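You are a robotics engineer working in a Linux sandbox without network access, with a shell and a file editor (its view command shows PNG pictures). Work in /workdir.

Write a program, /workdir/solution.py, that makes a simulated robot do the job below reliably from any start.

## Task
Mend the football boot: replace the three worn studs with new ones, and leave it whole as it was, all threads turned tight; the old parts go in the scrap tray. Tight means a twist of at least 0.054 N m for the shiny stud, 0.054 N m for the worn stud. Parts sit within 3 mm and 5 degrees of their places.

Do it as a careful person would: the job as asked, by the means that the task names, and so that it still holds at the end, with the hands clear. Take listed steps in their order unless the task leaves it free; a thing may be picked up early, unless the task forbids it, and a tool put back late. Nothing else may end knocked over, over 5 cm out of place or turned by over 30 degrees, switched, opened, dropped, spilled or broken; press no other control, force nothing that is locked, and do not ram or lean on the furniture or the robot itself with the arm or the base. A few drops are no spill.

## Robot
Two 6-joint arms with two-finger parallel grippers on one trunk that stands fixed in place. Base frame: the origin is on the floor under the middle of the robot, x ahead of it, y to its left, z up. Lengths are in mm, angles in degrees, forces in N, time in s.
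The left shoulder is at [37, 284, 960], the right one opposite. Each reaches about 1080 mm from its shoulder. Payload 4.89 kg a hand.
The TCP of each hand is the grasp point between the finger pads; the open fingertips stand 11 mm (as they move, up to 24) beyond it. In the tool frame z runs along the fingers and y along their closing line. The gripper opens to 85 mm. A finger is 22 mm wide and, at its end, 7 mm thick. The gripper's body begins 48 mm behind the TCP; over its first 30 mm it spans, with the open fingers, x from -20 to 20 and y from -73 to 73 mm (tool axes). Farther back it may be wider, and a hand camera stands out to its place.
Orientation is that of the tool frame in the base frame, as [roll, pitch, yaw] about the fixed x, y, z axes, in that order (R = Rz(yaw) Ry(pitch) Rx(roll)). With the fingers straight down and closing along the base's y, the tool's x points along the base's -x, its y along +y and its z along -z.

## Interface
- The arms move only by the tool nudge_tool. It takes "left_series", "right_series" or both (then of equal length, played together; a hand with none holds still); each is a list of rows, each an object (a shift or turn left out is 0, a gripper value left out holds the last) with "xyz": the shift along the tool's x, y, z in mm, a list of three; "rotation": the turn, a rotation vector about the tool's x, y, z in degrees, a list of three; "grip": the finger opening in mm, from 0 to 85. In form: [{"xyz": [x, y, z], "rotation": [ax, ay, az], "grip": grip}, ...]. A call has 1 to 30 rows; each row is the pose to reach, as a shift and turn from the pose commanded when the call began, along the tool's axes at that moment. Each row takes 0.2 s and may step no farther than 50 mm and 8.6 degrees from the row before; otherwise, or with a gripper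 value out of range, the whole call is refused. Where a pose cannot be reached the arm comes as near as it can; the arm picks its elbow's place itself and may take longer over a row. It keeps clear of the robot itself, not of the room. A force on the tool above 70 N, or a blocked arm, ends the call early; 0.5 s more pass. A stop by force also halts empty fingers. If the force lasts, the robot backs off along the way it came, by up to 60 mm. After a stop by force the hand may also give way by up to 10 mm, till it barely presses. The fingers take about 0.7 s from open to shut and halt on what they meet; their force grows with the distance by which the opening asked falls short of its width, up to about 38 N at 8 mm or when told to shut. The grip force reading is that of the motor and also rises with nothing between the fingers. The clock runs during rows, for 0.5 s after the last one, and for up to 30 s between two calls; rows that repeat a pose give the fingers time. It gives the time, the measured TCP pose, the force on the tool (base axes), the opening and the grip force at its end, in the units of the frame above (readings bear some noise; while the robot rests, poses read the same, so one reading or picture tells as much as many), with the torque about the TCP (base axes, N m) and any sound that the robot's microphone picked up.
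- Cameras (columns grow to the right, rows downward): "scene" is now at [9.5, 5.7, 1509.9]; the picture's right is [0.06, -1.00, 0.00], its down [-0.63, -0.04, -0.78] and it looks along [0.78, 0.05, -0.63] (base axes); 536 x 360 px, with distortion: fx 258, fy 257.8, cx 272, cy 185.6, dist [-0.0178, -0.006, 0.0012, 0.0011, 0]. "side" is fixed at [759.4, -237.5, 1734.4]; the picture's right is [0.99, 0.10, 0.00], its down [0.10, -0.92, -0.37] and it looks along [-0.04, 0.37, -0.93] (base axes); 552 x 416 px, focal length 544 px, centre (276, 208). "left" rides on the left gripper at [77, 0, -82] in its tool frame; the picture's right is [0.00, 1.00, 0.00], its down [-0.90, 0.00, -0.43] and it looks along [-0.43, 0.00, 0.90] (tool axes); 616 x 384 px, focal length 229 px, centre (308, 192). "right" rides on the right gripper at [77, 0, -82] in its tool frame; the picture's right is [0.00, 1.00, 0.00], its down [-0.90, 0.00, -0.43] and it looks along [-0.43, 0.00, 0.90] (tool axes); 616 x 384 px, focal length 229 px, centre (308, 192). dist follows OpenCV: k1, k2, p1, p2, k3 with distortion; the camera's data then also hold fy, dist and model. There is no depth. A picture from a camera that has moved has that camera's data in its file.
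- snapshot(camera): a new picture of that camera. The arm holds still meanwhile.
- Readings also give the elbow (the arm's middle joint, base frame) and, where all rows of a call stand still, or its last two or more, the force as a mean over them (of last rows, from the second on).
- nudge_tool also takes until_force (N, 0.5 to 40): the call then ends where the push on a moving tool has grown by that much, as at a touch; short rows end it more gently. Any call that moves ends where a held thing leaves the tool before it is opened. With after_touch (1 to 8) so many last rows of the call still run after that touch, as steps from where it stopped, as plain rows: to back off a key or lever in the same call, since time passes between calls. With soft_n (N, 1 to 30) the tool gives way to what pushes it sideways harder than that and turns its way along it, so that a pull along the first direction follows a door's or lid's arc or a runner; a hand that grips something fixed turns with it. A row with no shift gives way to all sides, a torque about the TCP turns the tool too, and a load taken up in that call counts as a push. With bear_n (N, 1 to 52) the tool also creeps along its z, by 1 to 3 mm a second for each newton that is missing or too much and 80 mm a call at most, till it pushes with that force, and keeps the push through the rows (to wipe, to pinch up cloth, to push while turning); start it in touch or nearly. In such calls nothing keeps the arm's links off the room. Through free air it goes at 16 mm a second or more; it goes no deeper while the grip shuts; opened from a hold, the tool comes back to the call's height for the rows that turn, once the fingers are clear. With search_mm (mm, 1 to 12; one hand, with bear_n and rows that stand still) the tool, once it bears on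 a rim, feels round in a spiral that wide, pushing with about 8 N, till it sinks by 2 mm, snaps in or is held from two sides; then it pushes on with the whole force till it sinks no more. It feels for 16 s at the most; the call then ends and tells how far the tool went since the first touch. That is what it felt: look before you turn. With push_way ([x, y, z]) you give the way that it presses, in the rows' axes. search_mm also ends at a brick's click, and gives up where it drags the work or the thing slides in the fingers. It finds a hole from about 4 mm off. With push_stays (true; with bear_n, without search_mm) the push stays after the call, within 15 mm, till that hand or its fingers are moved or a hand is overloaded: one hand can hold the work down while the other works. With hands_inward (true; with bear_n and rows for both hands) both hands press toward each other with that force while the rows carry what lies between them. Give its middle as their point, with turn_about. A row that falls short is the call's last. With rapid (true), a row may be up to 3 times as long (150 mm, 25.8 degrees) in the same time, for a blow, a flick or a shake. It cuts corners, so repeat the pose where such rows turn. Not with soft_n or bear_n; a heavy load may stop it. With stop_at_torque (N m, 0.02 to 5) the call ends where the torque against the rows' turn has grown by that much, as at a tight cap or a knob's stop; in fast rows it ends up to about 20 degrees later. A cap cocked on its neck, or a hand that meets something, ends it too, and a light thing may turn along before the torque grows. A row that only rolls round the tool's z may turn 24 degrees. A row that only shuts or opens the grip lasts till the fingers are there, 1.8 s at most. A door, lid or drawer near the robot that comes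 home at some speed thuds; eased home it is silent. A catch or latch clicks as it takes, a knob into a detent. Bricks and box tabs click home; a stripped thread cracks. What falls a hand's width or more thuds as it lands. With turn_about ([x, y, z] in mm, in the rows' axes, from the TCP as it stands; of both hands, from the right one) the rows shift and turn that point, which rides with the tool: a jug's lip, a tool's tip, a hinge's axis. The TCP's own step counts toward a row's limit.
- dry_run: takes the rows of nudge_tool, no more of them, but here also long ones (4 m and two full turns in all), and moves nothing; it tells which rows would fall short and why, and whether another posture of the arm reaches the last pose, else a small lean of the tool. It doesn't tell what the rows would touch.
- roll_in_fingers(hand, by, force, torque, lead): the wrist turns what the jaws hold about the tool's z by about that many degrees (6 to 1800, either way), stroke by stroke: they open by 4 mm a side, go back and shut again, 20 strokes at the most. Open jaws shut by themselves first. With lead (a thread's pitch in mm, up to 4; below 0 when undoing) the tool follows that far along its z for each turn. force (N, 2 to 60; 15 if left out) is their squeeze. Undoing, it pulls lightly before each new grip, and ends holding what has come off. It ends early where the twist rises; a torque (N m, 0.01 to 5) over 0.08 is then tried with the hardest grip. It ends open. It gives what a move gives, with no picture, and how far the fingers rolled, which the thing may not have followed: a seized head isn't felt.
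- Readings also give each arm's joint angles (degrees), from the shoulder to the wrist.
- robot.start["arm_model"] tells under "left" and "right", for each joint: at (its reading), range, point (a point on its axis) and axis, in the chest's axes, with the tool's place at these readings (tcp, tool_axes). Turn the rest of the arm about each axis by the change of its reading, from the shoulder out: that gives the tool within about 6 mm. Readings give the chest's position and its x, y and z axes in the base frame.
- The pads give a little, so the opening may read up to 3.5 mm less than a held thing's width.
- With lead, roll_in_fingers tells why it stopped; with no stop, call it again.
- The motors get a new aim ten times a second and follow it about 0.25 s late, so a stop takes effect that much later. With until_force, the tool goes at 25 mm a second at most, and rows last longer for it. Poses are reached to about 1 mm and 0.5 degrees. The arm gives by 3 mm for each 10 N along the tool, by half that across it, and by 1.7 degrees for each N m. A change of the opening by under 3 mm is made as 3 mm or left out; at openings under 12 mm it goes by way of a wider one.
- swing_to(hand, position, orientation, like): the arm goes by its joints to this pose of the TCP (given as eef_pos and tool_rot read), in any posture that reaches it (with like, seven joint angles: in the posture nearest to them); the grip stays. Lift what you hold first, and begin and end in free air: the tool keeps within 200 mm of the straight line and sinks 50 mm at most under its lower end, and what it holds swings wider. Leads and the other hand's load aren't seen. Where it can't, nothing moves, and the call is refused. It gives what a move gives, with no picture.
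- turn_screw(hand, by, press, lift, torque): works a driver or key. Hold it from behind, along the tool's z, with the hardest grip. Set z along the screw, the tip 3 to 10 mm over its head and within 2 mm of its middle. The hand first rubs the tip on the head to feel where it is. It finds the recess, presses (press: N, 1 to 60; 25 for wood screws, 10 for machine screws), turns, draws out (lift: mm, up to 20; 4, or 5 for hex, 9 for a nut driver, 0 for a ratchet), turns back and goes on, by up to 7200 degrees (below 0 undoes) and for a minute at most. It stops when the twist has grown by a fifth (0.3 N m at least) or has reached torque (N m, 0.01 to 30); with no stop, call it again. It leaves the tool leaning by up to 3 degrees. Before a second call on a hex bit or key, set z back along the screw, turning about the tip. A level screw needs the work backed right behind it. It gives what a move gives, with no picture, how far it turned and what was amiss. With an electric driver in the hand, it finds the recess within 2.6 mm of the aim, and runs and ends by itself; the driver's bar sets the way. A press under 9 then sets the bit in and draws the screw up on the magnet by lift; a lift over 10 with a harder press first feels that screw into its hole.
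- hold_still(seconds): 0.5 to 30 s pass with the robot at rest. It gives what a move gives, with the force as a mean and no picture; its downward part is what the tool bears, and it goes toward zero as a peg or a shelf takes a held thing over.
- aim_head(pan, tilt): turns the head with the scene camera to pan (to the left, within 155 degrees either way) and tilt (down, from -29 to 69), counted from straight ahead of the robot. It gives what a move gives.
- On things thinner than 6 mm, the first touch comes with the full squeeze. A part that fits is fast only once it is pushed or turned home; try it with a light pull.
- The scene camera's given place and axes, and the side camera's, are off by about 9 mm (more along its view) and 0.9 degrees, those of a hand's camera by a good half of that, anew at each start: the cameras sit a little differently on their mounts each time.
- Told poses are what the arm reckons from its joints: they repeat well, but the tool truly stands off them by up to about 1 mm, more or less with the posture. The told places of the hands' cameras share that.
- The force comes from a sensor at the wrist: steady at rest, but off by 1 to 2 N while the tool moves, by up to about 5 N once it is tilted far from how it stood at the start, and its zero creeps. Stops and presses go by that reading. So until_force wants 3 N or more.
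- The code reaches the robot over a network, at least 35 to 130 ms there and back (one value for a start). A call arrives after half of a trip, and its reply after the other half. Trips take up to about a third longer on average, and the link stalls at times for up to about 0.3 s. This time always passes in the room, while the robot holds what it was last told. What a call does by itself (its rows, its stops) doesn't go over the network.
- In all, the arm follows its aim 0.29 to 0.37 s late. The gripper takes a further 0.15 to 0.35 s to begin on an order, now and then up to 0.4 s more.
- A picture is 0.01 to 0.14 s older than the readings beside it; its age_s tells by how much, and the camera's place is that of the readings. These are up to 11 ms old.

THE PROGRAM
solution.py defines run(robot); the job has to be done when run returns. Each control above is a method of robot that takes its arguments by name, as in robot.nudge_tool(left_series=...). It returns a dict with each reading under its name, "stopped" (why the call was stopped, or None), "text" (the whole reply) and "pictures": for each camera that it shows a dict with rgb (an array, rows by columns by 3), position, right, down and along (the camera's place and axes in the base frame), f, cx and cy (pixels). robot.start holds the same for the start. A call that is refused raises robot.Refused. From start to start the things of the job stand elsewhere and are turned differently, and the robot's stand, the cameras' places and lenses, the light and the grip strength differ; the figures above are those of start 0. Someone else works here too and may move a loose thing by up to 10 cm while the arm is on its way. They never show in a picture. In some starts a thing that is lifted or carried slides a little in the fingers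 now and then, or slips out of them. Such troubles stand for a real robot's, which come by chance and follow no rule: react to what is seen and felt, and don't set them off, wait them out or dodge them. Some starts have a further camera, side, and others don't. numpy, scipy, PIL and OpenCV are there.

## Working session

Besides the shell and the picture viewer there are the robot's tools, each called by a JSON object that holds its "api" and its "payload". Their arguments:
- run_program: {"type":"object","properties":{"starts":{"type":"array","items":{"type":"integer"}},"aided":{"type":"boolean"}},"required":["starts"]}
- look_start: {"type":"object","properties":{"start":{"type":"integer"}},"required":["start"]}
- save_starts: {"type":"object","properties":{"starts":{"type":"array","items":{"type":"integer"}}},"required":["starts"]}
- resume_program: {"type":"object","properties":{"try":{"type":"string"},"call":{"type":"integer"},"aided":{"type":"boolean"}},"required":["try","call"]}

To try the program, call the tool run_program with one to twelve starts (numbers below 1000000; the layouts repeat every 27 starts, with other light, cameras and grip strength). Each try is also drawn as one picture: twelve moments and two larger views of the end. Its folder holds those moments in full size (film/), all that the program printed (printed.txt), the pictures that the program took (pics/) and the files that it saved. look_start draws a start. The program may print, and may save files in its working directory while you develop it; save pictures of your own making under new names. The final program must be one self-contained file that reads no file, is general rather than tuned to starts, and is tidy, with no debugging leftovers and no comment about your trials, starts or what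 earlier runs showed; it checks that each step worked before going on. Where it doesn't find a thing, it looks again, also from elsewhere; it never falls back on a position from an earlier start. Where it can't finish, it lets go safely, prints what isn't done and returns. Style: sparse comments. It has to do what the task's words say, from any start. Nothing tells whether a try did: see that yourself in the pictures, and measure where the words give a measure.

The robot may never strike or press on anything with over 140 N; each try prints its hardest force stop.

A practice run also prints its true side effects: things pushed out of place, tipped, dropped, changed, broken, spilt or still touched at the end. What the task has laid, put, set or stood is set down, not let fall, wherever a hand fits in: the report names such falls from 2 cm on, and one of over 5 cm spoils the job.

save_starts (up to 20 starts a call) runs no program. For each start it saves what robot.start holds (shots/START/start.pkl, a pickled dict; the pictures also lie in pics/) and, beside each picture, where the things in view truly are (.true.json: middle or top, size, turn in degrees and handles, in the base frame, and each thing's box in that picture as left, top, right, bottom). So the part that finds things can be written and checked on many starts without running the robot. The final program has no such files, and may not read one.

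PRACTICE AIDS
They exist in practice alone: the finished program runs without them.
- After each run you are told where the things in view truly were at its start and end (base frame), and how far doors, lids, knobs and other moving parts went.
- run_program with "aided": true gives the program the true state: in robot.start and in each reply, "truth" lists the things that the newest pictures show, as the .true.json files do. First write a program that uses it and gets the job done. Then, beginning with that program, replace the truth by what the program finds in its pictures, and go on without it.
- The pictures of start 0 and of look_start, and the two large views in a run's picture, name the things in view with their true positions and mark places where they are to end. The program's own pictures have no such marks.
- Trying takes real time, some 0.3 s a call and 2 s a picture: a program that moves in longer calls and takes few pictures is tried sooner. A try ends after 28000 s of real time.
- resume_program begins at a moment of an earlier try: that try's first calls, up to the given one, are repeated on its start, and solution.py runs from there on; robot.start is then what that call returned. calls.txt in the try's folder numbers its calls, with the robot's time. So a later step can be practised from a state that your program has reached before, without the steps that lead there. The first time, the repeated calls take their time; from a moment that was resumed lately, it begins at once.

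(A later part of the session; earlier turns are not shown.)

```bash
cd /workdir; cat src/c_calib.py src/d_scene.py
```

```text
# ---------------------------------------------------------------- calibration

def features(view):
    grey = cv2.createCLAHE(2.0, (6, 4)).apply(cv2.cvtColor(view.rgb, cv2.COLOR_RGB2GRAY))
    spots, marks = cv2.SIFT_create(contrastThreshold=0.02, enable_precise_upscale=True).detectAndCompute(
        grey, view.open_area().astype(np.uint8))
    if len(spots) < 20:
        raise Trouble("a picture shows too little")
    return np.array([s.pt for s in spots]), np.sqrt(marks / marks.sum(1, keepdims=True))


def crossing(places, rays):
    """For pairs of rays: the angle by which they miss, how far off they meet, and the sine between them."""
    gap = places[1] - places[0]
    normal = np.cross(rays[0], rays[1])
    sine = np.maximum(np.linalg.norm(normal, axis=-1), 1e-6)
    far = [np.sum(np.cross(gap, rays[1 - k]) * normal, -1) / sine ** 2 for k in (0, 1)]
    miss = np.sum(gap * normal, -1) / sine / np.hypot(far[0], far[1])
    return miss, np.minimum(*far), sine


def pad_shape(opening):
    """The edges of the finger pads that the hand's camera sees."""
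    tip, pieces, seen = fingertip(opening), [], np.array([1.0, 0.0, 0.0])
    for side in (-1, 1):
        inner, outer = side * opening / 2, side * (opening / 2 + 6.5)
        pieces += segment((-7, inner, tip), (7, inner, tip), seen, seen, 8)
        pieces += segment((-11, inner, tip - 5), (-11, inner, tip - 35), seen, seen, 12)
        pieces += segment((11, outer, tip - 5), (11, outer, tip - 35), seen, seen, 10)
        for x, z in ((9.5, tip - 1.5), (11, tip - 37.5)):
            pieces += segment((x, inner + side, z), (x, outer - side, z), seen, seen, 6)
    return Shape(pieces)


def calibrate(arm, views):
    """Finds how the hand's camera sits: its turn from spots that the views share, its place from the fingers."""
    found, pairs = [features(v) for v in views], []
    for i, j in itertools.combinations(range(len(views)), 2):
        alike = found[i][1] @ found[j][1].T
        best = alike.argmax(1)
        apart = np.sqrt(np.maximum(2 - 2 * np.sort(alike, 1)[:, -2:], 1e-9))
        good = np.flatnonzero((apart[:, 1] < 0.85 * apart[:, 0]) & (alike.argmax(0)[best] == np.arange(len(best))))
        pairs.append((views[i], views[j], found[i][0][good], found[j][0][best[good]]))

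    def meet(lens):
        for v in views:
            v.aim(lens)
        parts = [crossing((a.place, b.place), (a.rays(pa), b.rays(pb))) for a, b, pa, pb in pairs if len(pa)]
        return [np.concatenate(column) for column in zip(*parts)]

    blend = copy.copy(views[0])
    blend.rgb, blend.maps = np.mean([v.rgb for v in views], 0), {}
    pads, (tcp, axes) = pad_shape(blend.opening), blend.tool
    lens, focal = np.zeros(6), blend.focal[0]
    shifts = grid(range(-15, 16, 2), range(-15, 16, 2), range(-27, 28, 3)) @ blend.told_axes.T
    blend.aim(lens)
    lens[:3] = blend.told_axes.T @ (tcp - pads.search([blend], tcp - shifts, axes, 2.0))
    for gate in (10.0, 3.0, 1.2, None):
        blend.aim(lens)
        seen = pads.fit([blend], tcp, axes, [1.2, 1.2, 1.2, 0, 0, 0]).place
        lens[:3] += blend.told_axes.T @ (tcp - seen)
        miss, far, sine = meet(lens)
        if gate:
            keep = (np.abs(miss) * focal < gate) & (far > 80) & (far < 900) & (sine > 0.1)
            if keep.sum() < 40:
                raise Trouble("the %s camera's pictures do not agree" % arm.side)
            lens[3:] = least_squares(lambda x: meet(np.r_[lens[:3], x])[0][keep] * focal, lens[3:],
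                                     loss="cauchy", f_scale=gate / 3).x
    arm.lens, arm.calibrated = lens, True


# ---------------------------------------------------------------- the bench

def tinted(rgb, name):
    low, high = {"sole": ((4, 110, 90), (13, 255, 255)), "sole from afar": ((5, 150, 100), (12, 255, 255)),
                 "tray": ((-8, 130, 30), (3, 255, 255)), "mat": ((100, 65, 30), (120, 255, 255)),
                 "rack": ((14, 85, 90), (26, 200, 255))}[name]
    hsv = cv2.cvtColor(rgb, cv2.COLOR_RGB2HSV).astype(int)
    hsv[..., 0] -= 180 * (hsv[..., 0] > 160)
    return np.all((hsv >= low) & (hsv <= high), -1)


def disc(radius):
    return cv2.getStructuringElement(cv2.MORPH_ELLIPSE, (2 * radius + 1,) * 2)


def outlines(mask, opening=1, closing=3):
    """The outlines of a mask's patches, the largest first."""
    mask = cv2.morphologyEx(mask.astype(np.uint8), cv2.MORPH_OPEN, disc(opening))
    mask = cv2.morphologyEx(mask, cv2.MORPH_CLOSE, disc(closing))
    found = cv2.findContours(mask, cv2.RETR_EXTERNAL, cv2.CHAIN_APPROX_NONE)[0]
    return [c[:, 0] for c in sorted(found, key=cv2.contourArea, reverse=True) if len(c) > 12]


def peaks(values, spacing, least):
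    """The (x, y) cells of the local maxima, the highest first."""
    found = np.argwhere((values == cv2.dilate(values, disc(spacing))) & (values > least))
    return found[np.argsort(-values[tuple(found.T)])][:, ::-1]


def best_apart(studs, gap):
    """Of fits that lie close together, keeps the best."""
    studs = sorted(studs, key=lambda stud: -stud.score)
    middles = [stud.at(stud.shape.middle) for stud in studs]
    return [stud for k, stud in enumerate(studs) if all(length(middles[k] - other) > gap for other in middles[:k])]


class Socket:
    """A threaded hole in the sole. Its state is "worn", "empty", "started" or "sound"."""

    def __init__(self, stud):
        self.place, self.flat = stud.place, bearing(stud.axes[:, 0])
        self.state = "worn" if stud.shape is WORN else "sound"
        self.mended = self.state == "worn"
        self.turns_in = HOME

    def rise(self):
        return max(THREAD - self.turns_in * PITCH / 360, 0.0)

    def stud(self):
        return Thing(WORN if self.state == "worn" else NEW, self.place + self.rise() * UP, turn(UP, self.flat))


class Bench:
    """What stands on the table, as a plan in millimetre cells, and how much room it leaves."""
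    CELLS = 700
    SIZES = {"plate": (220, 120, 15), "rack": (140, 50, 20), "tray": (120, 90, 25)}
    BOSS, TRAY_FLOOR, LAST = 4.0, 4.0, 160.8      # heights: a socket's rim, the tray's floor, the rims over the mat

    def __init__(self, middle):
        self.corner = np.round(middle[:2]) - self.CELLS / 2
        self.boss = middle[2]
        self.blocks, self.boxes = {}, {}
        self.sole = self.mat_area = None
        self.sockets, self.loose, self.scrapped = [], [], []
        self.awkward, self.phantoms = [], []

    @property
    def mat(self):
        return self.boss - self.LAST

    def plan(self, view, image, z, cell=1):
        """An image of a view laid onto the level plane at z."""
        lens = np.array([[view.focal[0], 0, view.centre[0]], [0, view.focal[1], view.centre[1]], [0, 0, 1]])
        to_view = lens @ view.axes.T @ np.column_stack([[cell, 0, 0], [0, cell, 0], np.r_[self.corner, z] - view.place])
        count = self.CELLS // cell
        laid = cv2.warpPerspective(image, to_view, (count, count), flags=cv2.INTER_LINEAR | cv2.WARP_INVERSE_MAP)
        laid[np.add.outer(to_view[2, 1] * np.arange(count), to_view[2, 0] * np.arange(count)) + to_view[2, 2] < 20] = 0
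        return laid

    def unhidden(self, view, z):
        """The pixels in which neither the fingers nor the boot hide the level z."""
        free = view.open_area().astype(np.uint8) * 255
        if self.sole is not None and z < self.boss - 30:
            boot = np.vstack([self.sole[::8] + UP * rise for rise in (15, -75)])
            boot = boot[(boot - view.place) @ view.axes[:, 2] > 10]
            if len(boot):
                cv2.fillConvexPoly(free, cv2.convexHull(view.pixels(boot).astype(np.int32)), 0)
        return free

    def seeing(self, views, point, most):
        return [v for v in views_of(views, point, len(views))
                if self.unhidden(v, point[2])[tuple(np.rint(v.pixels(point)).astype(int)[::-1])]][:most]

    def mosaic(self, views, z):
        """The level z from above, as the median of the views, and how many of them see each cell."""
        seen = np.array([self.plan(v, self.unhidden(v, z), z) == 255 for v in views])
        stack = np.array([self.plan(v, v.rgb, z) for v in views])
        stack[~seen] = 255
        count = seen.sum(0)
        return np.take_along_axis(np.sort(stack, 0), (np.maximum(count - 1, 0) // 2)[None, ..., None], 0)[0], count

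    # -- room

    def cells(self, points):
        return np.clip(np.rint(points[..., :2] - self.corner).astype(np.int32), 0, self.CELLS - 1)

    def area(self, shapes):
        mask = np.zeros((self.CELLS,) * 2, np.uint8)
        for points in shapes:
            cv2.fillPoly(mask, [np.rint((np.asarray(points)[:, :2] - self.corner) * 8).astype(np.int32)], 1, shift=3)
        return mask

    def block(self, name, mask, top):
        """Enters something solid that reaches from the table up to a height."""
        self.blocks.pop(name, None)
        if mask.any():
            outside, inside = (cv2.distanceTransform(m.astype(np.uint8), cv2.DIST_L2, 5) for m in (mask == 0, mask > 0))
            self.blocks[name] = (np.minimum(outside, 999) - np.clip(inside - 1, 0, 999), np.float32(top))

    def room(self, points, skip=()):
        """How far points are from the nearest solid thing, up to 60 mm; the table is not counted."""
        cells, heights = self.cells(points).reshape(-1, 2), points[..., 2].astype(np.float32).ravel()
        index, least = cells[:, 1] * self.CELLS + cells[:, 0], np.full(len(heights), 60, np.float32)
        for name, (distance, top) in self.blocks.items():
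            if name not in skip:
                low = np.flatnonzero(heights < top + 60)
                beside, above = distance.ravel()[index[low]], heights[low] - top
                apart = np.where((beside > 0) & (above > 0), np.sqrt(beside ** 2 + above ** 2), np.maximum(beside, above))
                least[low] = np.minimum(least[low], apart)
        return least.reshape(points.shape[:-1])

    def footprint(self, name):
        return self.area([self.boxes[name].at(oblong(*self.SIZES[name]))] if name in self.boxes else [])

    def enter(self, without=None):
        """Enters all that is known as blocks, but for the stud or socket that is to be worked on."""
        for name, size in self.SIZES.items():
            mask = self.footprint(name)
            self.block(name, mask - cv2.erode(mask, disc(7)) if name == "tray" else mask, self.mat + size[2])
        self.block("boot", self.area([self.sole]), self.boss - self.BOSS)
        others = [s for s in self.sockets if s is not without]
        self.block("bosses", self.area([s.place + ring(10.5, 0, 12) for s in others]), self.boss)
        for state, top in (("worn", WORN.height), ("sound", NEW.height), ("started", NEW.height + THREAD)):
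            self.block(state, self.area([s.place + ring(9.3, 0, 12) for s in others if s.state == state]), self.boss + top)
        scrapped = [self.boxes["tray"].at(place + np.array(ring(12, 0, 12))) for place in self.scrapped]
        self.block("scrapped", self.area(scrapped), self.mat + self.TRAY_FLOOR + FLATS)
        self.blocks = {name: block for name, block in self.blocks.items() if not name.startswith("loose")}
        for k, stud in enumerate(s for s in self.loose if s is not without):
            parts = [stud.at(part).astype(np.float32) for part in stud.shape.parts]
            self.block("loose %d" % k, self.area([cv2.convexHull(part[:, :2].copy())[:, 0] for part in parts]), np.vstack(parts)[:, 2].max())

    def supports(self):
        """The levels on which a stud may lie, by name, each with its area."""
        levels = {name: (self.mat + rise, cv2.erode(self.footprint(name), disc(rim)) > 0) for name, rise, rim in
                  (("plate", self.SIZES["plate"][2], 1), ("rack", self.SIZES["rack"][2], 1), ("tray", self.TRAY_FLOOR, 8))}
        taken = sum(self.footprint(name) for name in self.SIZES) + (self.blocks.get("clutter", [1])[0] <= 0)
        around = cv2.distanceTransform(1 - self.mat_area, cv2.DIST_L2, 5) < 110
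        levels["table"] = (self.mat, around & (cv2.dilate(taken.astype(np.uint8), disc(4)) == 0))
        studs = self.area([s.place + ring(15, 0, 12) for s in self.sockets if s.state != "empty"])
        levels["boot"] = (self.boss - self.BOSS, self.area([self.sole]) > studs)
        return levels

    # -- the boot

    def find_sole(self, views):
        """Takes the height at which the views agree best on the sole's outline."""
        masks = []
        for v in views:
            orange = tinted(cv2.blur(v.rgb, (3, 3)), "sole")
            masks.append(np.dstack([orange & v.open_area(), ~orange & v.open_area()]).astype(np.float32))

        def discord(z):
            votes = sum(self.plan(v, m, z, 3) for v, m in zip(views, masks))
            return np.sum(votes[..., 0] * votes[..., 1]) / max(np.sum(votes[..., 0] ** 2), 1)

        z = self.boss - self.BOSS
        if not self.sockets:
            z = min(z + np.arange(-90, 91, 10.0), key=discord)
            z = min(z + np.arange(-8, 9, 2.0), key=discord) + 3
        self.boss = z + self.BOSS
        picture, count = self.mosaic(views, z)
        for outline in outlines(tinted(picture, "sole") & (count >= 2), 2, 12):
            wide, long = sorted(cv2.minAreaRect(outline)[1])
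            if 200 < long < 340 and 70 < wide < 130:
                return np.column_stack([outline + self.corner, np.full(len(outline), z)])
        raise Trouble("the boot is not to be seen")

    def boot_frame(self, sole=None):
        """The middle of the sole, and axes whose x runs along it."""
        sole = self.sole if sole is None else sole
        m = cv2.moments(sole[:, :2].astype(np.float32))
        yaw = np.degrees(np.arctan2(2 * m["mu11"], m["mu20"] - m["mu02"]) / 2)
        return np.array([m["m10"] / m["m00"], m["m01"] / m["m00"], self.boss]), turn(UP, yaw)

    def find_sockets(self, views):
        self.sole = self.find_sole(views)
        inside, found = cv2.erode(self.area([self.sole]), disc(7)), []
        for shape in (NEW, WORN):
            z = self.boss + shape.height - 1
            seen = [self.plan(v, self.unhidden(v, z), z) == 255 for v in views]
            like = sum(self.plan(v, np.maximum(v.likeness(shape.shiny), 0), z) * free for v, free in zip(views, seen))
            like = cv2.GaussianBlur(like / (np.sum(seen, 0) + 0.5), (0, 0), 3.0)
            for x, y in peaks((like - cv2.GaussianBlur(like, (0, 0), 8.0)) * inside, 10, 0.1)[:10]:
                rough = np.r_[self.corner + (x, y), self.boss]
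                near = views_of(views, rough, 8)
                found += [fit_standing_stud(near, rough, shape)] if len(near) > 1 else []
        studs = best_apart([stud for stud in found if stud.score > 0.55], 20)
        if sum(stud.shape is WORN for stud in studs) != WORN_STUDS:
            raise Trouble("the worn studs are not all to be seen")
        self.sockets = [Socket(stud) for stud in studs]
        self.boss = float(np.median([s.place[2] for s in self.sockets]))
        self.sole[:, 2] = self.boss - self.BOSS
        for socket in self.sockets:
            socket.place[2] = self.boss

    def shift_boot(self, old, new, turned):
        self.sole = new + (self.sole - old) @ turned.T
        for socket in self.sockets:
            socket.place, socket.flat = new + turned @ (socket.place - old), socket.flat + bearing(turned[:, 0])
        self.boxes["plate"] = self.boxes["plate"].seen_from(old, np.eye(3)).carried_by(new, turned)

    def track_boot(self, views, about, reach=4):
        """Follows a small shift of the boot by the studs that stand in it."""
        studs = [s.stud() for s in self.sockets if s.state in ("worn", "sound")]
        members = [(stud.seen_from(about, np.eye(3)), views_of(views, stud.at(stud.shape.middle), 3)) for stud in studs]
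        group = Group([member for member in members if member[1]])
        if not group.members:
            raise Trouble("no stud of the boot is in view")
        place = group.search(views, about + grid(*[range(-reach, reach + 1, 2)] * 2, [0]), np.eye(3), 1.5)
        fit = group.fit(views, place, np.eye(3), [0.8, 0.8, 0, 0, 0, reach / 8 * (len(group.members) > 2)], count=96)
        print("   track %d %.2f" % (len(group.members), fit.score), (fit.place - about)[:2].round(1), round(bearing(fit.axes[:, 0]), 1))  #D
        if fit.score < 0.35:
            raise Trouble("the boot is not where it was")
        self.shift_boot(about, fit.place, fit.axes)

    def find_boot_again(self, views):
        (old, old_axes), (new, new_axes) = self.boot_frame(), self.boot_frame(self.find_sole(views))
        yaw = (bearing(new_axes[:, 0]) - bearing(old_axes[:, 0]) + 90) % 180 - 90
        if length(new - old) > 6 or abs(yaw) > 3:
            self.shift_boot(old, new, turn(UP, yaw))
        self.track_boot(views, self.boot_frame()[0], 10)

    def find_plate(self, views):
        """Finds the base plate of the last."""
        middle, axes = self.boot_frame()
        shape, near = box_shape(self.SIZES["plate"]), views_of(views, middle - self.LAST * UP, 10)
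        places = middle + grid(range(-45, 46, 3), range(-6, 7, 3), [-self.LAST]) @ axes.T
        self.boxes["plate"] = shape.fit(near, shape.search(near, places, axes, 1.5), axes, [2, 2, 0, 0, 0, 1.2], count=240)

    # -- the things around it

    def find_box(self, views, name):
        size, fits = self.SIZES[name], []
        picture, count = self.mosaic(views, self.mat + size[2] - 2)
        for outline in outlines(tinted(picture, name) & (count > 0), 2, 3):
            middle, sides, yaw = cv2.minAreaRect(outline)
            misfit = np.abs(np.sort(sides)[::-1] - size[:2]).max()
            before = bearing(self.boxes[name].axes[:, 0]) if name in self.boxes else 0
            yaw = before + (yaw + 90 * (sides[0] < sides[1]) - before + 90) % 180 - 90
            box = Thing(box_shape(size), np.r_[self.corner + middle, self.mat], turn(UP, yaw))
            if misfit < 16 and name == "rack":
                near = self.seeing(views, box.place + size[2] * UP, 6)
                if len(near) > 1:
                    fits.append(box.shape.fit(near, box.place, box.axes, [2, 2, 1.5, 0, 0, 1.5], count=240))
            elif misfit < 16:
                box.score = 1 - misfit / 40
                fits.append(box)
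        best = max((f for f in fits if f.score > 0.6), key=lambda f: f.score, default=None)
        if best:
            self.boxes[name] = best
        return best

    def find_clutter(self, views):
        """Whatever is neither mat nor table counts as 45 mm high at its edge, and twice that farther in."""
        picture, count = self.mosaic(views, self.mat)
        patches = [o for o in outlines(tinted(picture, "mat") & (count > 0), 2, 3) if cv2.contourArea(o) > 8000]
        if not patches:
            raise Trouble("the mat is not to be seen")
        self.mat_area = self.area([cv2.convexHull(np.vstack(patches))[:, 0] + self.corner])
        known = self.mat_area | cv2.dilate(self.footprint("tray") | self.footprint("rack"), disc(6))
        beyond = (cv2.dilate(known, disc(4)) == 0) & (count > 0)
        shade = np.log(cv2.blur(picture, (3, 3)) + 8.0)
        shade -= np.median(shade[beyond & (cv2.dilate(self.mat_area, disc(25)) > 0)], 0)
        other = beyond & ((np.ptp(shade, axis=2) > 0.3) | (shade.mean(2) < -0.9))
        clutter = self.area([o + self.corner for o in outlines(other, 3, 5) if cv2.contourArea(o) > 700])
        self.block("clutter", clutter, self.mat + 45)
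        self.block("tall clutter", cv2.erode(clutter, disc(24)), self.mat + 90)

    def stud_spots(self, views, place, radius):
        """Places, the likeliest first, around which the views show a ring of edges of a stud's size."""
        y, x = np.mgrid[-15:16, -15:16]
        far, around = np.hypot(x, y), np.arctan2(y, x)
        arcs = [np.exp(-((far - 8.3) / 2.0) ** 2 / 2 + 6 * np.cos(around - k * np.pi / 4)) for k in range(8)]
        spots, near = [], self.area([place + ring(radius, 0, 24)]) > 0
        for name, (z, area) in self.supports().items():
            if not (area & near).any() or (name == "boot") != (place[2] > self.boss - 50):
                continue
            total = count = 0.0
            for view in views:
                seen = cv2.erode(self.plan(view, self.unhidden(view, z), z + 9), disc(3)) == 255
                total, count = total + edge_field(self.plan(view, view.rgb, z + 9)) * seen[..., None], count + seen
            edges = (total / (count[..., None] + 0.7)).astype(np.float32)
            sectors = np.sort([sum(cv2.filter2D(edges[..., k], -1, arc * wave(2 * around) / arc.sum())
                                   for k, wave in enumerate((np.cos, np.sin))) for arc in arcs], 0)
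            value = sectors[1:5].mean(0) * (area & near)
            spots += [(value[y, x], np.r_[self.corner + (x, y), z], name) for x, y in peaks(value, 9, 0.04)]
        return [spot[1:] for spot in sorted(spots, key=lambda spot: -spot[0])]

    def loose_stud(self, views, spot, support):
        near = self.seeing(views, spot + 8 * UP, 5)
        shapes = [shape for shape in (NEW, WORN) if len(near) > 1 and fit_loose_stud(near, spot, shape, False).score > 0.38]
        if shapes:
            stud = self.lying(max((fit_loose_stud(near, spot, shape) for shape in shapes), key=lambda f: f.score), support, spot[2])
            doubted = any(length(stud.middle - place) < 15 for place in self.phantoms)
            return stud if stud.score > (0.72 if doubted else 0.56) else None

    def lying(self, stud, support, level):
        stud.support, stud.level, stud.middle = support, level, stud.at(stud.shape.middle)
        stud.tries = sum(length(stud.middle - place) < 8 for place in self.awkward)
        return stud

    def find_loose(self, views, place, radius):
        """Renews what is known of the loose studs around a place."""
        found = []
        for spot, support in self.stud_spots(views, place, radius)[:int(radius / 10) + 2]:
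            if all(length(spot + 8 * UP - stud.middle) > 13 or stud.score < 0.7 for stud in found):
                found += filter(None, [self.loose_stud(views, spot, support)])
        found = best_apart(found, 13)
        print("   loose", *("%s %s %s t%.0f %.2f;" % ("new" if s.shape is NEW else "worn", s.support, s.middle.round(1), between(s.axes[:, 2], UP), s.score) for s in found))  #D
        kept = [stud for stud in self.loose if length(stud.middle - place) > radius - 10
                and all(length(stud.middle - other.middle) > 13 for other in found)]
        self.loose = kept + [stud for stud in found if stud.shape is NEW or stud.support != "tray"]
        return found
```

```bash
cd /workdir; cat src/e_plan.py src/f_turn.py
```

```text
# ---------------------------------------------------------------- planning

NARROW, HOVER = 28.0, 30.0      # the fingers' usual opening, and the height from which they come down


def leaning_hands(yaws, leans):
    """Hand orientations: each yaw with each lean toward each side."""
    yaw, lean, way = np.vstack([grid(yaws, [lean], range(0, 360, 30) if lean else [0]) for lean in leans]).T
    return turn(heading(way), lean) @ hand_axes(yaw)


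def placed(local, P, R):
    return P[:, None].astype(np.float32) + local.astype(np.float32) @ R.transpose(0, 2, 1).astype(np.float32)


def lowest(R, opening):
    """The height of the hand's lowest point over the TCP."""
    balls = hand_balls(opening, 60)
    return (R[:, 2] @ balls[:, :3].T - balls[:, 3]).min(1)


def way_in(R):
    """The way nearest to straight down that runs along the pads."""
    return unit(R[..., 2, 1:2] * R[..., 1] - UP)


def runs(good):
    """For each place in a ring of flags, how many in a row are set from there on."""
    twice = np.r_[good, good, False]
    return np.array([min(np.argmin(twice[k:]), len(good)) for k in range(len(good))])


class Planner:
    """Chooses poses and ways that an arm reaches and that keep off the things on the bench."""

    def __init__(self, bench, arm):
        self.bench, self.arm = bench, arm

    def clearance(self, P, R, opening, spacing=11, skip=(), held=None, table=True):
        balls = hand_balls(round(opening), spacing)
        if held:
            balls = np.vstack([balls, np.c_[held.at(held.shape.hull), np.zeros(len(held.shape.hull))]])
        least = []
        for k in range(0, len(P), 500):
            points = placed(balls[:, :3], P[k:k + 500], R[k:k + 500])
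            room = self.bench.room(points, skip)
            room = np.minimum(room, points[..., 2] - self.bench.mat) if table else room
            links = self.arm.posture(P[k:k + 500], R[k:k + 500])[2]
            links = np.minimum(self.bench.room(links, skip), links[..., 2] - self.bench.mat)
            least.append(np.minimum((room - balls[:, 3]).min(1), np.where(links < 60, 2 * (links - 54), 60).min(1)))
        return np.concatenate(least) if least else np.zeros(0)

    def route(self, goal, opening):
        """Straight legs from where the hand is to a pose."""
        arm, bench = self.arm, self.bench
        room = lambda P, R: self.clearance(P, R, opening, held=arm.held)

        def free(a, b):
            P, R = arm.line(a, b, 10, 4)
            gaps = room(np.vstack([a[0], P]), np.vstack([a[1][None], R]))
            return arm.reaches(P, R, 2)[2:].all() and gaps.min() >= min(12, gaps[0] - 1.5, gaps[-1] - 1.5)

        def stations(p, R):
            middle, axes = bench.boot_frame()
            aside = axes[:, 1] * np.sign((p - middle) @ axes[:, 1])
            inward = heading(bearing(arm.base - p))
            P = np.array([p - back * R[:, 2] + away * aside + pull * inward
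                          for back, away in ((0, 0), (50, 0), (30, 50)) for pull in (0, 70, 150)])
            P = np.unique([np.maximum(P, [-9999, -9999, z]) for z in (bench.mat + 110, bench.boss + 60, bench.boss + 110)], axis=0)
            P = P.reshape(-1, 3)
            axes = np.broadcast_to(R, (len(P), 3, 3))
            return [(p, R)] + [(q, R) for q in P[arm.reaches(P, axes) & (room(P, axes) > 14)] if length(q - p) > 15]

        start = (arm.p, arm.R)
        if free(start, goal):
            return [goal]
        outs, ins = stations(*start), stations(*goal)
        leaves = functools.lru_cache(None)(lambda i: i == 0 or free(start, outs[i]))
        arrives = functools.lru_cache(None)(lambda j: j == 0 or free(ins[j], goal))
        way = lambda i, j: length(np.diff([start[0], outs[i][0], ins[j][0], goal[0]], axis=0)).sum()
        for i, j in sorted(itertools.product(range(len(outs)), range(len(ins))), key=lambda pair: way(*pair)):
            if leaves(i) and arrives(j) and free(outs[i], ins[j]):
                return [outs[i]] * (i > 0) + [ins[j]] + [goal] * (j > 0)
        raise Trouble("the %s hand finds no free way" % arm.side)

    def viewpoint(self, target, distance, taken, floor):
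        """A pose, above a floor, whose camera sees the target from a side unlike those taken."""
        arm = self.arm
        R = leaning_hands(range(0, 360, 20), (0, 12, 24, 36))
        sides = R @ [np.sin(np.radians(12)), 0, -np.cos(np.radians(12))]
        cost = 0.04 * np.abs(arm.posture(target, R)[0][:, 3] - arm.posture(arm.p, arm.R)[0][3])
        cost += 0.3 * between(sides, UP) - np.min([np.minimum(between(sides, other), 38) for other in taken] or [0], 0)
        found = []
        for far in distance * np.array([1, 1.2, 1.45]):
            P = target + far * sides - R @ [77, 0, -82]
            along = np.arange(16, far, 8)
            sight = self.bench.room(target + sides[:, None] * along[:, None]) - np.minimum(0.35 * along - 5, 12)
            good = np.flatnonzero(arm.reaches(P, R, 20) & (sight.min(1) > 0) & (P[:, 2] + lowest(R, round(arm.width)) > floor))
            good = good[self.clearance(P[good], R[good], arm.width, 22, held=arm.held) > 20]
            found += [(cost[k] + 40 * far / distance, (P[k], R[k]), sides[k]) for k in good]
        return min(found, key=lambda choice: choice[0], default=(0, None, None))[1:]

    def strokes(self, socket):
        """How to turn a stud from above: (sweep, lowest yaw, the hand's pose at yaw 0 from the stud's foot)."""
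        plans, yaws = [], np.arange(0, 360, 4)
        for lean in (0, 8, -8, 14, -14, 20, -20, 26, -26):
            tipped = hand_axes(0, lean)
            corner = np.array([11.0 * np.sign(lean), 0, fingertip(FLATS)])
            p = 2.0 * UP - 6.5 * np.sign(lean) * heading(0) - tipped @ corner
            P, R = socket.place + turn(UP, yaws) @ p, turn(UP, yaws) @ tipped
            good = self.arm.reaches(P + THREAD * UP, R, 14) & self.arm.reaches(P + HOVER * UP, R, 5)
            good &= self.clearance(P, R, NARROW, 5.5, ("boot",)) > 2
            sweeps = 4 * (runs(good) - 1)
            if sweeps.max() >= 68:
                plans.append((min(sweeps.max(), 300) - 3 * abs(lean), (sweeps.max(), yaws[sweeps.argmax()], (p, tipped))))
        return max(plans, key=lambda plan: plan[0], default=(0, None))

    def insertion(self, held, socket, margin):
        """The hand's pose in which a held stud stands on the socket, and how far it can turn from there."""
        yaws = np.arange(360, 0, -5)
        R = turn(UP, yaws) @ held.axes.T
        P = socket.place + THREAD * UP - R @ held.place
        room = np.minimum(self.clearance(P, R, NARROW, 5.5), 7) - margin
        room[~(self.arm.reaches(P, R, 14) & self.arm.reaches(P + HOVER * UP, R, 6))] = -1
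        sideways = np.abs(self.arm.posture(P, R)[0][:, 2])
        plans = [(np.roll(room, -k)[:count + 1].min(), count, k) for count in (9, 12, 16) for k in range(len(yaws))]
        plans = [(2.5 * least ** 0.5 + count / 4 - sideways[k] / 60, count, k) for least, count, k in plans if least > 0]
        if not plans:
            return None
        merit, count, k = max(plans)
        return merit, (P[k], R[k]), 5 * count

    def rate_grasps(self, stud, R, shift, opening, straight, most):
        """Merits, places and soundness of grasps that reach down to what a stud lies on; shift is along tool x and y."""
        local = (stud.at(stud.shape.hull) - stud.middle) @ R
        ends = local[..., 1].min(1), local[..., 1].max(1)
        touching = [np.exp(-np.abs(local[..., 1] - end[:, None]) / 0.4) for end in ends]
        contacts = np.array([np.einsum("nk,nkd->nd", w, local) / w.sum(1, keepdims=True) for w in touching])
        offset = np.c_[contacts[..., 0].mean(0) + shift[:, 0], np.mean(ends, 0) + shift[:, 1], np.zeros(len(R))]
        P = stud.middle + np.einsum("nij,nj->ni", R, offset)
        depth = (stud.level + 0.8 - P[:, 2] - lowest(R, opening)) / R[:, 2, 2]
        P += depth[:, None] * R[:, :, 2]
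        gap = (opening - ends[1] + ends[0]) / 2 - np.abs(shift[:, 1])
        cover = np.minimum(depth + fingertip(FLATS) - contacts[..., 2], 11 - np.abs(contacts[..., 0] - offset[:, 0])).min(0)
        merit = np.minimum(cover, 5) + 0.8 * np.minimum(gap, 4.2) - 0.15 * gap - np.abs(shift) @ [0.1, 0.2]
        lack = np.maximum((0.3 if straight else 1.8) - cover, 0) + np.maximum(1.8 - gap, 0)
        if straight:
            slant = between(R[:, :, 2], -stud.axes[:, 2])
            edge = (placed(grid(np.linspace(-11, 11, 12), [0], [fingertip(FLATS)]), P, R) - stud.place) @ stud.axes
            jutting = -edge[..., 2] - np.where(length(edge[..., :2]) < 7.5, 2.4, 5.5)
            merit -= slant / 12 + 0.7 * np.maximum(jutting.max(1) + 1.5, 0)
            lack += np.maximum(jutting, 0).max(1) + np.maximum(slant - 58, 0)
        else:
            merit -= between(unit(contacts[1] - contacts[0]), [0, 1, 0]) / 12 + between(R[:, :, 2], -UP) / 25
        back, lifted = P - HOVER * way_in(R), P + HOVER * UP
        lack += 50 * ~(self.arm.reaches(P, R) & self.arm.reaches(back, R, 5) & self.arm.reaches(lifted, R, 5))
        keep = np.argsort(-(merit - 4 * lack))[:most]
        keep = keep[lack[keep] < 3]
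        skip = (stud.support,) if stud.support != "tray" else ()
        room = np.min([self.clearance(at[keep], R[keep], wide, spacing, skip, table=False) for at, wide, spacing in
                       ((P, opening, 4), (P, FLATS + 4, 6), (back, opening, 11))], 0)
        lack = lack[keep] + np.maximum(1.2 - room, 0)
        return keep, merit[keep] + 1.3 * np.minimum(room, 4.5) - 4 * lack, P[keep], lack == 0

    def grasps(self, stud, straight, attempt=0):
        """Grasps of a loose stud, the best first: (merit, place, axes, opening).

        Straight ones close square on the hexagon and leave the thread free to go into a socket."""
        dice, found = np.random.default_rng([stud.tries, attempt]), []
        axis = stud.axes[:, 2]
        if straight:
            square = bearing(stud.axes[:, 1]) + np.arange(0, 360, 60) if abs(axis[2]) > 0.95 else bearing(axis) + np.array([0, 180])
            yaw, pitch, shift = grid(square, range(-64, 65, 4), np.arange(-8, 8.1, 0.5 if len(square) == 2 else 2)).T
            first = hand_axes(yaw, pitch), np.c_[shift, 0 * shift]
        else:
            lean = dice.normal(size=(6000, 3)) * [16, 16, 0]
            first = turn(lean, 1) @ hand_axes(dice.uniform(0, 360, len(lean))), dice.normal(size=(len(lean), 2)) * [4, 1]
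        for opening in (25, 29) if straight else (25, 29, 33):
            R, shift = first
            for spread in (0,) if straight else (1, 0.6, 0.3, 0):
                keep, merit, P, sound = self.rate_grasps(stud, R, shift, opening, straight, 900 if R is first[0] else 400)
                found += [(merit[k], P[k], R[keep[k]], opening) for k in np.flatnonzero(sound)]
                best = np.repeat(keep[np.argsort(-merit)[:25]], 16)
                if not (spread and len(best)):
                    break
                R = turn(dice.normal(size=(len(best), 3)) * [3, 3, 7] * spread, 1) @ R[best]
                shift = shift[best] + dice.normal(size=(len(best), 2)) * [1.5, 0.7] * spread
        if not (found or straight) and attempt < 3:
            return self.grasps(stud, straight, attempt + 1)
        return sorted(found, key=lambda grasp: -grasp[0])

    def free_places(self):
        """Spots on the mat, the best first, and for each the way that a stud's tip should point for a straight grasp."""
        bench = self.bench
        inside = cv2.distanceTransform(bench.mat_area, cv2.DIST_L2, 5)[::12, ::12]
        spots = np.c_[np.argwhere(inside > 28)[:, ::-1] * 12 + bench.corner, np.full(np.sum(inside > 28), bench.mat)]
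        room = bench.room(spots + 5 * UP)
        safety = np.minimum(room, 45) / 5 + np.minimum(inside[inside > 28], 60) / 5 - length(spots - self.arm.p) / 60
        safety -= 8 * sum(length(spots - place) < 25 for place in bench.awkward)
        spots, safety, ways = spots[room > 24], safety[room > 24], np.arange(0, 360, 15)
        good = 0
        for pitch in (-60, -48):
            R = np.tile(hand_axes(ways, pitch), (len(spots), 1, 1))
            P = np.repeat(spots, len(ways), 0) + 10 * UP - 24 * R[:, :, 2]
            free = self.arm.reaches(P, R, 20) & (self.clearance(P, R, NARROW, 22, table=False) > 5)
            good = good + free.reshape(len(spots), len(ways)) / 2
        merit = (good > 0) * (sum(np.roll(good, k, 1) * (4 - abs(k)) for k in range(-3, 4)) + safety[:, None] + 10)
        best = [k for k in np.argsort(-merit.max(1)) if merit[k].any()][:10]
        return spots[best], heading(ways[merit[best].argmax(1)])

    def tray_places(self):
        """Spots on the tray's floor, the roomiest first."""
        local = grid(range(-32, 33, 8), range(-12, 13, 12), [Bench.TRAY_FLOOR])
        spots = self.bench.boxes["tray"].at(local)
        walls, studs = (self.bench.room(spots + 5 * UP, (skip,)) for skip in ("scrapped", "tray"))
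        merit = np.minimum(walls, 16) + 1.5 * np.minimum(studs, 16) + np.abs(local) @ [0.2, -0.1, 0]
        return spots[np.argsort(-merit)[:12]]

    def setting_down(self, spots, ways=None):
        """The pose in which the held stud touches down at one of the spots, if so asked with its tip pointing a way."""
        arm, held, opening = self.arm, self.arm.held, round(self.arm.width + 9)
        R = leaning_hands(range(0, 360, 15), (0, 10, 20, 32, 45))
        under = (R[:, 2] @ held.at(held.shape.hull).T).min(1)
        fall = np.maximum(under - lowest(R, opening), 0)
        choices = []
        for k, spot in enumerate(spots):
            P = spot - (R @ held.at(held.shape.middle)) * [1, 1, 0] + (fall - under)[:, None] * UP
            cost = 1.5 * fall + between(R[:, :, 2], -UP) / 10 + np.abs(arm.posture(P, R)[0][:, 3]) / 60 + k / 2
            cost += 0 if ways is None else between(R @ held.axes[:, 2], ways[k]) / 3
            good = np.flatnonzero((fall < 10) & arm.reaches(P, R) & arm.reaches(P + (HOVER + 10) * UP, R, 5))
            good = good[np.argsort(cost[good])[:300]]
            room = np.min([self.clearance(P[good] + rise * UP, R[good], opening, 7, held=held, table=False) for rise in (0, HOVER + 10)], 0)
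            for j, gap in zip(good[room > 3], room[room > 3]):
                choices.append((cost[j] - min(gap, 8), P[j], R[j]))
        return min(choices, key=lambda choice: choice[0])[1:] if choices else None


# ---------------------------------------------------------------- turning a stud in its socket

TURNING_GRIP, TIGHT = 10.0, 0.14        # the opening asked while turning; the twist to reach, in N m


def holds_fast(arm, unloaded):
    """Pulls lightly: whether what the fingers hold is fast. If so the hand goes back."""
    p = arm.p.copy()
    for rise in (2.0, 3.5, 5.0):
        arm.play([(p + rise * UP, arm.R)] * 3)
        print("   pull %.1f: %.1f" % (rise, unloaded - arm.force[2]))  #D
        if unloaded - arm.force[2] > 3.5:
            arm.go(p)
            return True
    return False


class Strokes:
    """Turns the stud in a socket from above; sense 1 undoes it, -1 drives it in."""

    def __init__(self, arm, socket, plan, sense):
        self.arm, self.socket, self.sense = arm, socket, sense
        sweep, low, self.hand = plan
        self.first, self.last = (low, low + sweep)[::sense]
        self.step = 20 if between(self.hand[1][:, 2], -UP) < 1 else 8
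        self.yaw = self.square(2)

    def square(self, later=0):
        """The first yaw of the sweep, or a later one, at which the pads face two flats."""
        ahead = self.sense * (self.socket.flat - 90 - self.first + self.sense) % 60 - 1
        return self.first + self.sense * (ahead + 60 * min(later, (abs(self.last - self.first) - ahead) // 60))

    def pose(self, lift=0.0):
        spin = turn(UP, self.yaw)
        return self.socket.place + spin @ self.hand[0] + (self.socket.rise() + lift) * UP, spin @ self.hand[1]

    def advance(self, yaw):
        if self.arm.grip < FLATS:
            self.socket.turns_in -= yaw - self.yaw
            self.socket.flat += yaw - self.yaw
        self.yaw = yaw
        return self.pose()

    def swing(self, yaw, step=None, **options):
        """Turns the hand about the stud, following the thread while the fingers are shut."""
        start = self.yaw
        yaws = np.linspace(start, yaw, int(np.ceil(abs(yaw - start) / (step or self.step))) + 1)
        stopped = self.arm.play([self.advance(y) for y in yaws], **options)
        if stopped:
            middle = (start + yaw) / 2
            self.advance(middle + (bearing(self.arm.axes[:, 1]) - 90 - middle + 180) % 360 - 180)
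            if not options:
                raise Trouble("a stroke was stopped")
        return stopped

    def grip(self, later=0):
        """Takes a new grip, and feels where the stud's middle is."""
        arm, socket = self.arm, self.socket
        if arm.grip < FLATS:
            arm.set_grip(NARROW - 2)
        self.swing(self.square(later))
        self.idle, self.unloaded = self.twist(), arm.force[2]
        arm.play([(*self.pose(), TURNING_GRIP), self.pose()])
        if not FLATS - 3.5 < arm.width < FLATS + 3.5:
            raise Trouble("the fingers missed the stud")
        across = heading(self.yaw + 90)
        print("   grip %.0f w%.1f e%.1f F%s" % (socket.turns_in, arm.width, (arm.at - socket.place) @ across, arm.force)) if later or abs((arm.at - socket.place) @ across) > 0.6 or arm.width > 16.5 else None  #D
        socket.place = socket.place + across * ((arm.at - socket.place) @ across)

    def take_hold(self):
        arm, (p, R) = self.arm, self.pose()
        arm.settle(p + HOVER * UP, R)
        if arm.touch(p + np.arange(HOVER, -1, -2)[:, None] * UP, R):
            raise Trouble("a finger came down on the boot")
        for later in (2, 1):
            self.grip(later)

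    def twist(self):
        """The torque on the hand about the stud's axis."""
        arm = self.arm
        return arm.torque[2] + np.cross(arm.at - self.socket.place, arm.force)[2] / 1000

    def undo(self):
        """Ends with the free stud in the fingers."""
        while self.socket.turns_in > -1200:
            self.grip()
            self.swing(self.last)
            if self.socket.turns_in < 500 and not holds_fast(self.arm, self.unloaded):
                return
        self.socket.turns_in = HOME / 2
        raise Trouble("a worn stud does not come out")

    def drive_home(self):
        """Tells whether the stud is tight; if not, it had not taken the thread and is in the fingers."""
        socket, tested = self.socket, False
        while socket.turns_in < HOME + 900:
            self.grip()
            brisk = max(self.last, self.yaw - max(HOME - 150 - socket.turns_in, 0))
            stopped = brisk < self.yaw - 1 and self.swing(brisk, stop_at_torque=0.12)
            if not stopped and self.yaw > self.last + 1:
                stopped = self.swing(self.last, 4, stop_at_torque=0.08)
            if (stopped or socket.turns_in > HOME - 300 and self.twist() - self.idle > 0.06) and self.tighten():
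                return True
            if not tested and not holds_fast(self.arm, self.unloaded):
                return False
            tested = socket.turns_in < HOME + 300
        raise Trouble("a new stud does not get tight")

    def tighten(self):
        """Goes on in small steps while the twist rises, till it is enough."""
        for step in range(30):
            twist = self.twist() - self.idle
            if twist > TIGHT:
                self.arm.rest(0.5)
                twist = (twist + self.twist() - self.idle) / 2
            print("   twist %.0f %.3f w%.1f" % (self.socket.turns_in, twist, self.arm.width), self.arm.force)  #D
            if step and twist > TIGHT:
                if self.socket.turns_in < HOME - 500:
                    raise Trouble("a new stud jams")
                return True
            if step > 5 and twist < 0.02 or self.yaw < self.last - 2:
                break
            self.swing(self.yaw - (1.5 if twist > 0.04 else 2.5))
        return False
```

```bash
cd /workdir; sed -n 1,290p src/g_job.py
```

```text
# ---------------------------------------------------------------- the job

class Job:
    def __init__(self, robot):
        self.robot = robot
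        self.arms = [Arm(robot, side) for side in ("left", "right")]
        self.arm = self.bench = None
        self.surveyed = self.inspected = False
        self.lost_at = []
        self.sure = 0.68        # the score from which a close look counts as showing a stud

    @property
    def planner(self):
        return Planner(self.bench, self.arm)

    # -- getting about

    def travel(self, goal, opening=None):
        arm = self.arm
        if opening and abs(opening - arm.grip) > 0.5:
            arm.set_grip(opening)
        arm.sync()
        poses, at = [], (arm.p, arm.R)
        for station in self.planner.route(goal, arm.width):
            poses += [*zip(*arm.line(at, station, 25 if arm.held else 40)), station]
            at = station
        arm.parked = False
        stopped = arm.play(poses)
        if arm.held:
            self.check_held()
        if stopped or length(arm.at - goal[0]) > 5:
            raise Trouble("the %s hand did not get through: %s" % (arm.side, stopped))

    def lift(self, height=HOVER):
        arm = self.arm
        arm.go(arm.p + height * UP, step=8)
        if arm.held:
            self.check_held()

    def check_held(self):
        arm = self.arm
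        if arm.reply["stopped"]:
            arm.rest(1.0)
        if arm.width < 9:
            arm.held = None
            self.lost_at.append(arm.at.copy())
            raise Trouble("a stud slipped out of the fingers")

    def park(self, arm):
        if not arm.parked:
            self.arm = arm
            self.travel((arm.base * [1, 0.9, 1] + [420, 0, 200], hand_axes(0)))
            arm.parked = True

    def use(self, arm):
        """Makes an arm the working one, with the other out of its way."""
        for other in self.arms:
            if other is not arm:
                self.park(other)
        self.arm = arm
        if not (arm.calibrated and self.surveyed):
            self.survey()

    def nearest_arm(self, place):
        return min(self.arms, key=lambda arm: length(arm.base - place) - 40 * (arm is self.arm))

    # -- looking

    def pictures(self, target, distance, count, floor=0.0):
        views, taken = [], []
        self.bench.enter()
        for _ in range(count):
            pose, side = self.planner.viewpoint(target, distance, taken, floor)
            if pose:
                self.travel(pose)
                views.append(self.arm.look())
                taken.append(side)
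        return views

    def glance(self):
        """Finds the sole roughly with the head's camera, taking it to lie a little below the shoulders."""
        level = self.arms[0].base[2] - 60
        for pan in (None, 0, -35, 35, -70, 70):
            if pan is not None:
                for arm in self.arms:
                    arm.go(arm.base * [1, 0.9, 1] + [420, 0, 200], hand_axes(0))
                self.robot.aim_head(pan=pan, tilt=40)
            view = View(self.robot.snapshot(camera="scene")["pictures"]["scene"])
            for outline in outlines(tinted(cv2.blur(view.rgb, (3, 3)), "sole from afar"), 1, 2):
                sole = view.on_plane(outline, level)
                wide, long = sorted(cv2.minAreaRect(sole[:, :2].astype(np.float32))[1])
                if 190 < long < 380 and 60 < wide < 190:
                    self.bench = Bench(sole.mean(0))
                    self.bench.sole = sole
                    self.bench.enter()
                    return
        raise Trouble("the boot is not to be seen")

    def survey(self):
        """Looks the bench over from above; the first time, an arm's camera is calibrated on these pictures."""
        arm, bench = self.arm, self.bench
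        fresh = "plate" not in bench.boxes
        if not arm.calibrated:
            arm.set_grip(85)
        middle, axes = bench.boot_frame()
        views = [v for x in (-55, 55) for v in self.pictures(middle + x * axes[:, 0], 250, 3, bench.boss + 60)]
        if len(views) < 3:
            raise Trouble("the %s camera cannot be brought over the boot" % arm.side)
        if fresh:
            bench.sole = bench.find_sole(views)
            middle, axes = bench.boot_frame()
        for x, y in ((60, 130), (-100, 130), (-100, -130), (60, -130)):
            views += self.pictures(middle + axes @ [x, y, -bench.LAST], 300, 2, bench.boss + 45)
        if not arm.calibrated:
            calibrate(arm, views)
        if fresh:
            bench.find_sockets(views)
            bench.find_plate(views)
        else:
            bench.find_boot_again(views)
        for name in ("rack", "tray"):
            bench.find_box(views, name)
        for view in views:
            view.maps = {}
        arm.overview = views
        bench.find_clutter([view for each in self.arms for view in each.overview])
        bench.enter()
        arm.set_grip(NARROW)
        self.surveyed = True
        print("survey", arm.side, len(views), arm.lens.round(1), "boss %.1f mat %.1f" % (bench.boss, bench.mat), {k: b.place[:2].round() for k, b in bench.boxes.items()}, [(s.state[0], *s.place[:2].round(1)) for s in bench.sockets])  #D

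    def look_at_socket(self, socket):
        bench = self.bench
        views = self.pictures(0.7 * socket.place + 0.3 * bench.boot_frame()[0] + 15 * UP, 175, 3)
        bench.track_boot(views, socket.place.copy())
        return views

    def stud_in(self, socket, views):
        """The shiny stud that the views show standing in a socket, if there is one."""
        rough = socket.place + socket.rise() * UP
        near = views_of(views, rough + 10 * UP, 4)
        if near:
            fits = [shape.fit(near, rough, turn(UP, spin), [1, 1, 0.6, 0, 0, 8]) for shape in (NEW, WORN) for spin in (0, 20, 40)]
            stud = max(fits, key=lambda f: f.score)
            print("   stud in: %.2f" % stud.score, stud.shape is NEW, (stud.place - rough).round(1), "flat %.0f" % ((bearing(stud.axes[:, 0]) - socket.flat + 30) % 60 - 30))  #D
            return stud if stud.shape is NEW and stud.score > 0.6 and length(stud.place - rough) < 5 else None

    def tray(self):
        if "tray" not in self.bench.boxes:
            raise Trouble("the tray has not been seen")
        return self.bench.boxes["tray"]

    def look_at_tray(self):
        views = []
        for distance in (220, 330):
            views += self.pictures(self.tray().place + 25 * UP, distance, 2)
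            if views and self.bench.find_box(views, "tray"):
                return self.bench.enter()
        raise Trouble("the tray is not where it was")

    def look_for_loose(self, place, radius, views):
        bench = self.bench
        if len(views) > 1:
            for name in ("rack", "tray"):
                if name not in bench.boxes or length(bench.boxes[name].place - place) < radius + 170:
                    bench.find_box(views, name)
            return bench.find_loose(views, place, radius)
        return []

    def look_around(self, place):
        along = self.bench.boot_frame()[1][:, 0]
        self.use(self.nearest_arm(place))
        views = [view for x in (-45, 45) for view in self.pictures(place + x * along + 20 * UP, 220, 3)]
        return self.look_for_loose(place, 135, views)

    def look_for_lost(self):
        """Looks on the boot and on the table below where a stud was lost."""
        bench, place = self.bench, self.lost_at.pop()
        known = len(bench.loose)
        for level in (bench.boss, bench.mat):
            spot = np.r_[place[:2], level]
            if len(bench.loose) <= known and (level == bench.mat or length(bench.sole - spot).min() < 70):
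                self.look_around(spot)

    def search(self, shape):
        """Looks around the rack or in the tray, then all round the boot and on it."""
        bench = self.bench
        middle, axes = bench.boot_frame()
        if shape is WORN and not self.wanted(shape):
            self.count_scrapped()
        places = [bench.boxes["rack"].place] if "rack" in bench.boxes and shape is NEW else []
        places += [middle + axes @ [x, y, -bench.LAST] for x, y in
                   ((0, -130), (-150, -100), (-150, 100), (0, 130), (150, 100), (150, -100))]
        for place in places + [middle]:
            if self.wanted(shape) or shape is WORN and not self.strays():
                return
            self.look_around(place)
        if not self.wanted(shape):
            bench.phantoms, self.sure = [], max(self.sure - 0.04, 0.56)
            raise Trouble("no %s stud is to be seen" % ("new" if shape is NEW else "worn"))

    def wanted(self, shape):
        return [stud for stud in self.bench.loose if stud.shape is shape]

    def strays(self):
        """How many worn studs are out of the boot, but not in the tray."""
        return max(sum(s.mended and s.state != "worn" for s in self.bench.sockets) - len(self.bench.scrapped), 0)

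    def count_scrapped(self):
        bench = self.bench
        self.use(self.nearest_arm(self.tray().place))
        self.look_at_tray()
        tray = self.tray()
        found = bench.find_loose(self.pictures(tray.place + 25 * UP, 150, 4), tray.place, 75)
        bench.scrapped = [(s.middle - tray.place) @ tray.axes for s in found if s.shape is WORN and s.support == "tray"]

    def look_at_held(self, twists=(0,)):
        arm = self.arm
        held = fit_held_stud(arm.look(), arm.held, twists)
        print("   held %.2f w%.1f" % (held.score, arm.width), held.place.round(1), held.axes[:, 2].round(2), "moved", (held.place - arm.held.place).round(1), "%.0f" % between(held.axes[:, 2], arm.held.axes[:, 2]))  #D
        if held.score > 0.4:
            arm.held = held
        return held.score > 0.4

    # -- picking up and setting down

    def ease(self, stud, arm, socket):
        """How good a choice a loose stud is for an arm."""
        self.bench.enter(stud)
        grasps = Planner(self.bench, arm).grasps(stud, False)
        ease = grasps[0][0] + 12 * bool(socket and self.straight_grasp(stud, arm, socket)) if grasps else -25
        ease += 25 * min(stud.score, 0.8) + 15 * (stud.support == "boot") - 3 * stud.tries
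        return ease + 2 * (arm is self.arm) - length(arm.base - stud.middle) / 30

    def choose_loose(self, shape, socket=None):
        """Picks the stud that is easiest to get at, and looks at it closely."""
        bench = self.bench
        for _ in range(6):
            self.search(shape)
            if not self.wanted(shape):
                break
            stud, arm = max(itertools.product(self.wanted(shape), self.arms), key=lambda pair: self.ease(*pair, socket))
            self.use(arm)
            views = self.pictures(stud.middle + 8 * UP, 150, 3)
            near = [s for s in self.look_for_loose(stud.middle, 50, views) if length(s.middle - stud.middle) < 25]
            found = [s for s in near if s.shape is shape and s.score > self.sure]
            if found:
                return min(found, key=lambda s: length(s.middle - stud.middle))
            bench.phantoms.append(stud.middle)
            bench.loose = [s for s in bench.loose if s is not stud and not (s in near and s.score <= self.sure)]
        raise Trouble("no stud is where it was seen")

    def straight_grasp(self, stud, arm, socket):
        """The best grasp from which the stud can go straight into the socket."""
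        planner, kinds = Planner(self.bench, arm), {}
        self.bench.enter(stud)
        for grasp in planner.grasps(stud, True):
            kinds.setdefault(round(15 * stud.axes[:, 2] @ grasp[2][:, 0]), grasp)
        self.bench.enter(socket)
        plans = [(planner.insertion(stud.seen_from(*grasp[1:3]), socket, 1.5), grasp) for grasp in kinds.values()]
        return max(((plan[0] + grasp[0], grasp) for plan, grasp in plans if plan), key=lambda pair: pair[0], default=(0, None))[1]

    def pick_up(self, stud, grasp=None):
        arm, bench = self.arm, self.bench
        bench.enter(stud)
        grasp = grasp or next(iter(self.planner.grasps(stud, False)), None)
        stud.tries += 1
        bench.awkward.append(stud.middle)
        if not grasp:
            raise Trouble("the fingers find no room beside a stud")
        merit, p, R, opening = grasp
        way = way_in(R)
        bench.enter()
        self.travel((p - HOVER * way, R), opening)
        arm.settle(p - HOVER * way, R)
        touched = arm.touch(p + np.r_[-HOVER:-4:2, -4:4.1][:, None] * way, R)
        short = (p - arm.at) @ way
        print("pick %s merit %.1f lean %.0f open %d short %.1f" % (stud.middle.round(1), merit, between(R[:, 2], -UP), opening, short), touched, arm.force)  #D
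        if short < 2.5:
            arm.go(arm.p - (0.9 if touched else 2) * way)
            arm.play([(arm.p, arm.R, 0), (arm.p, arm.R)])
        if short >= 2.5 or not 11.5 < arm.width < 25.5:
            arm.set_grip(opening)
            arm.go(p - HOVER * way, step=8)
            raise Trouble("the fingers did not get round a stud")
        arm.held = stud.seen_from(arm.at, arm.axes)
        bench.loose = [s for s in bench.loose if s is not stud]
        bench.enter()
```

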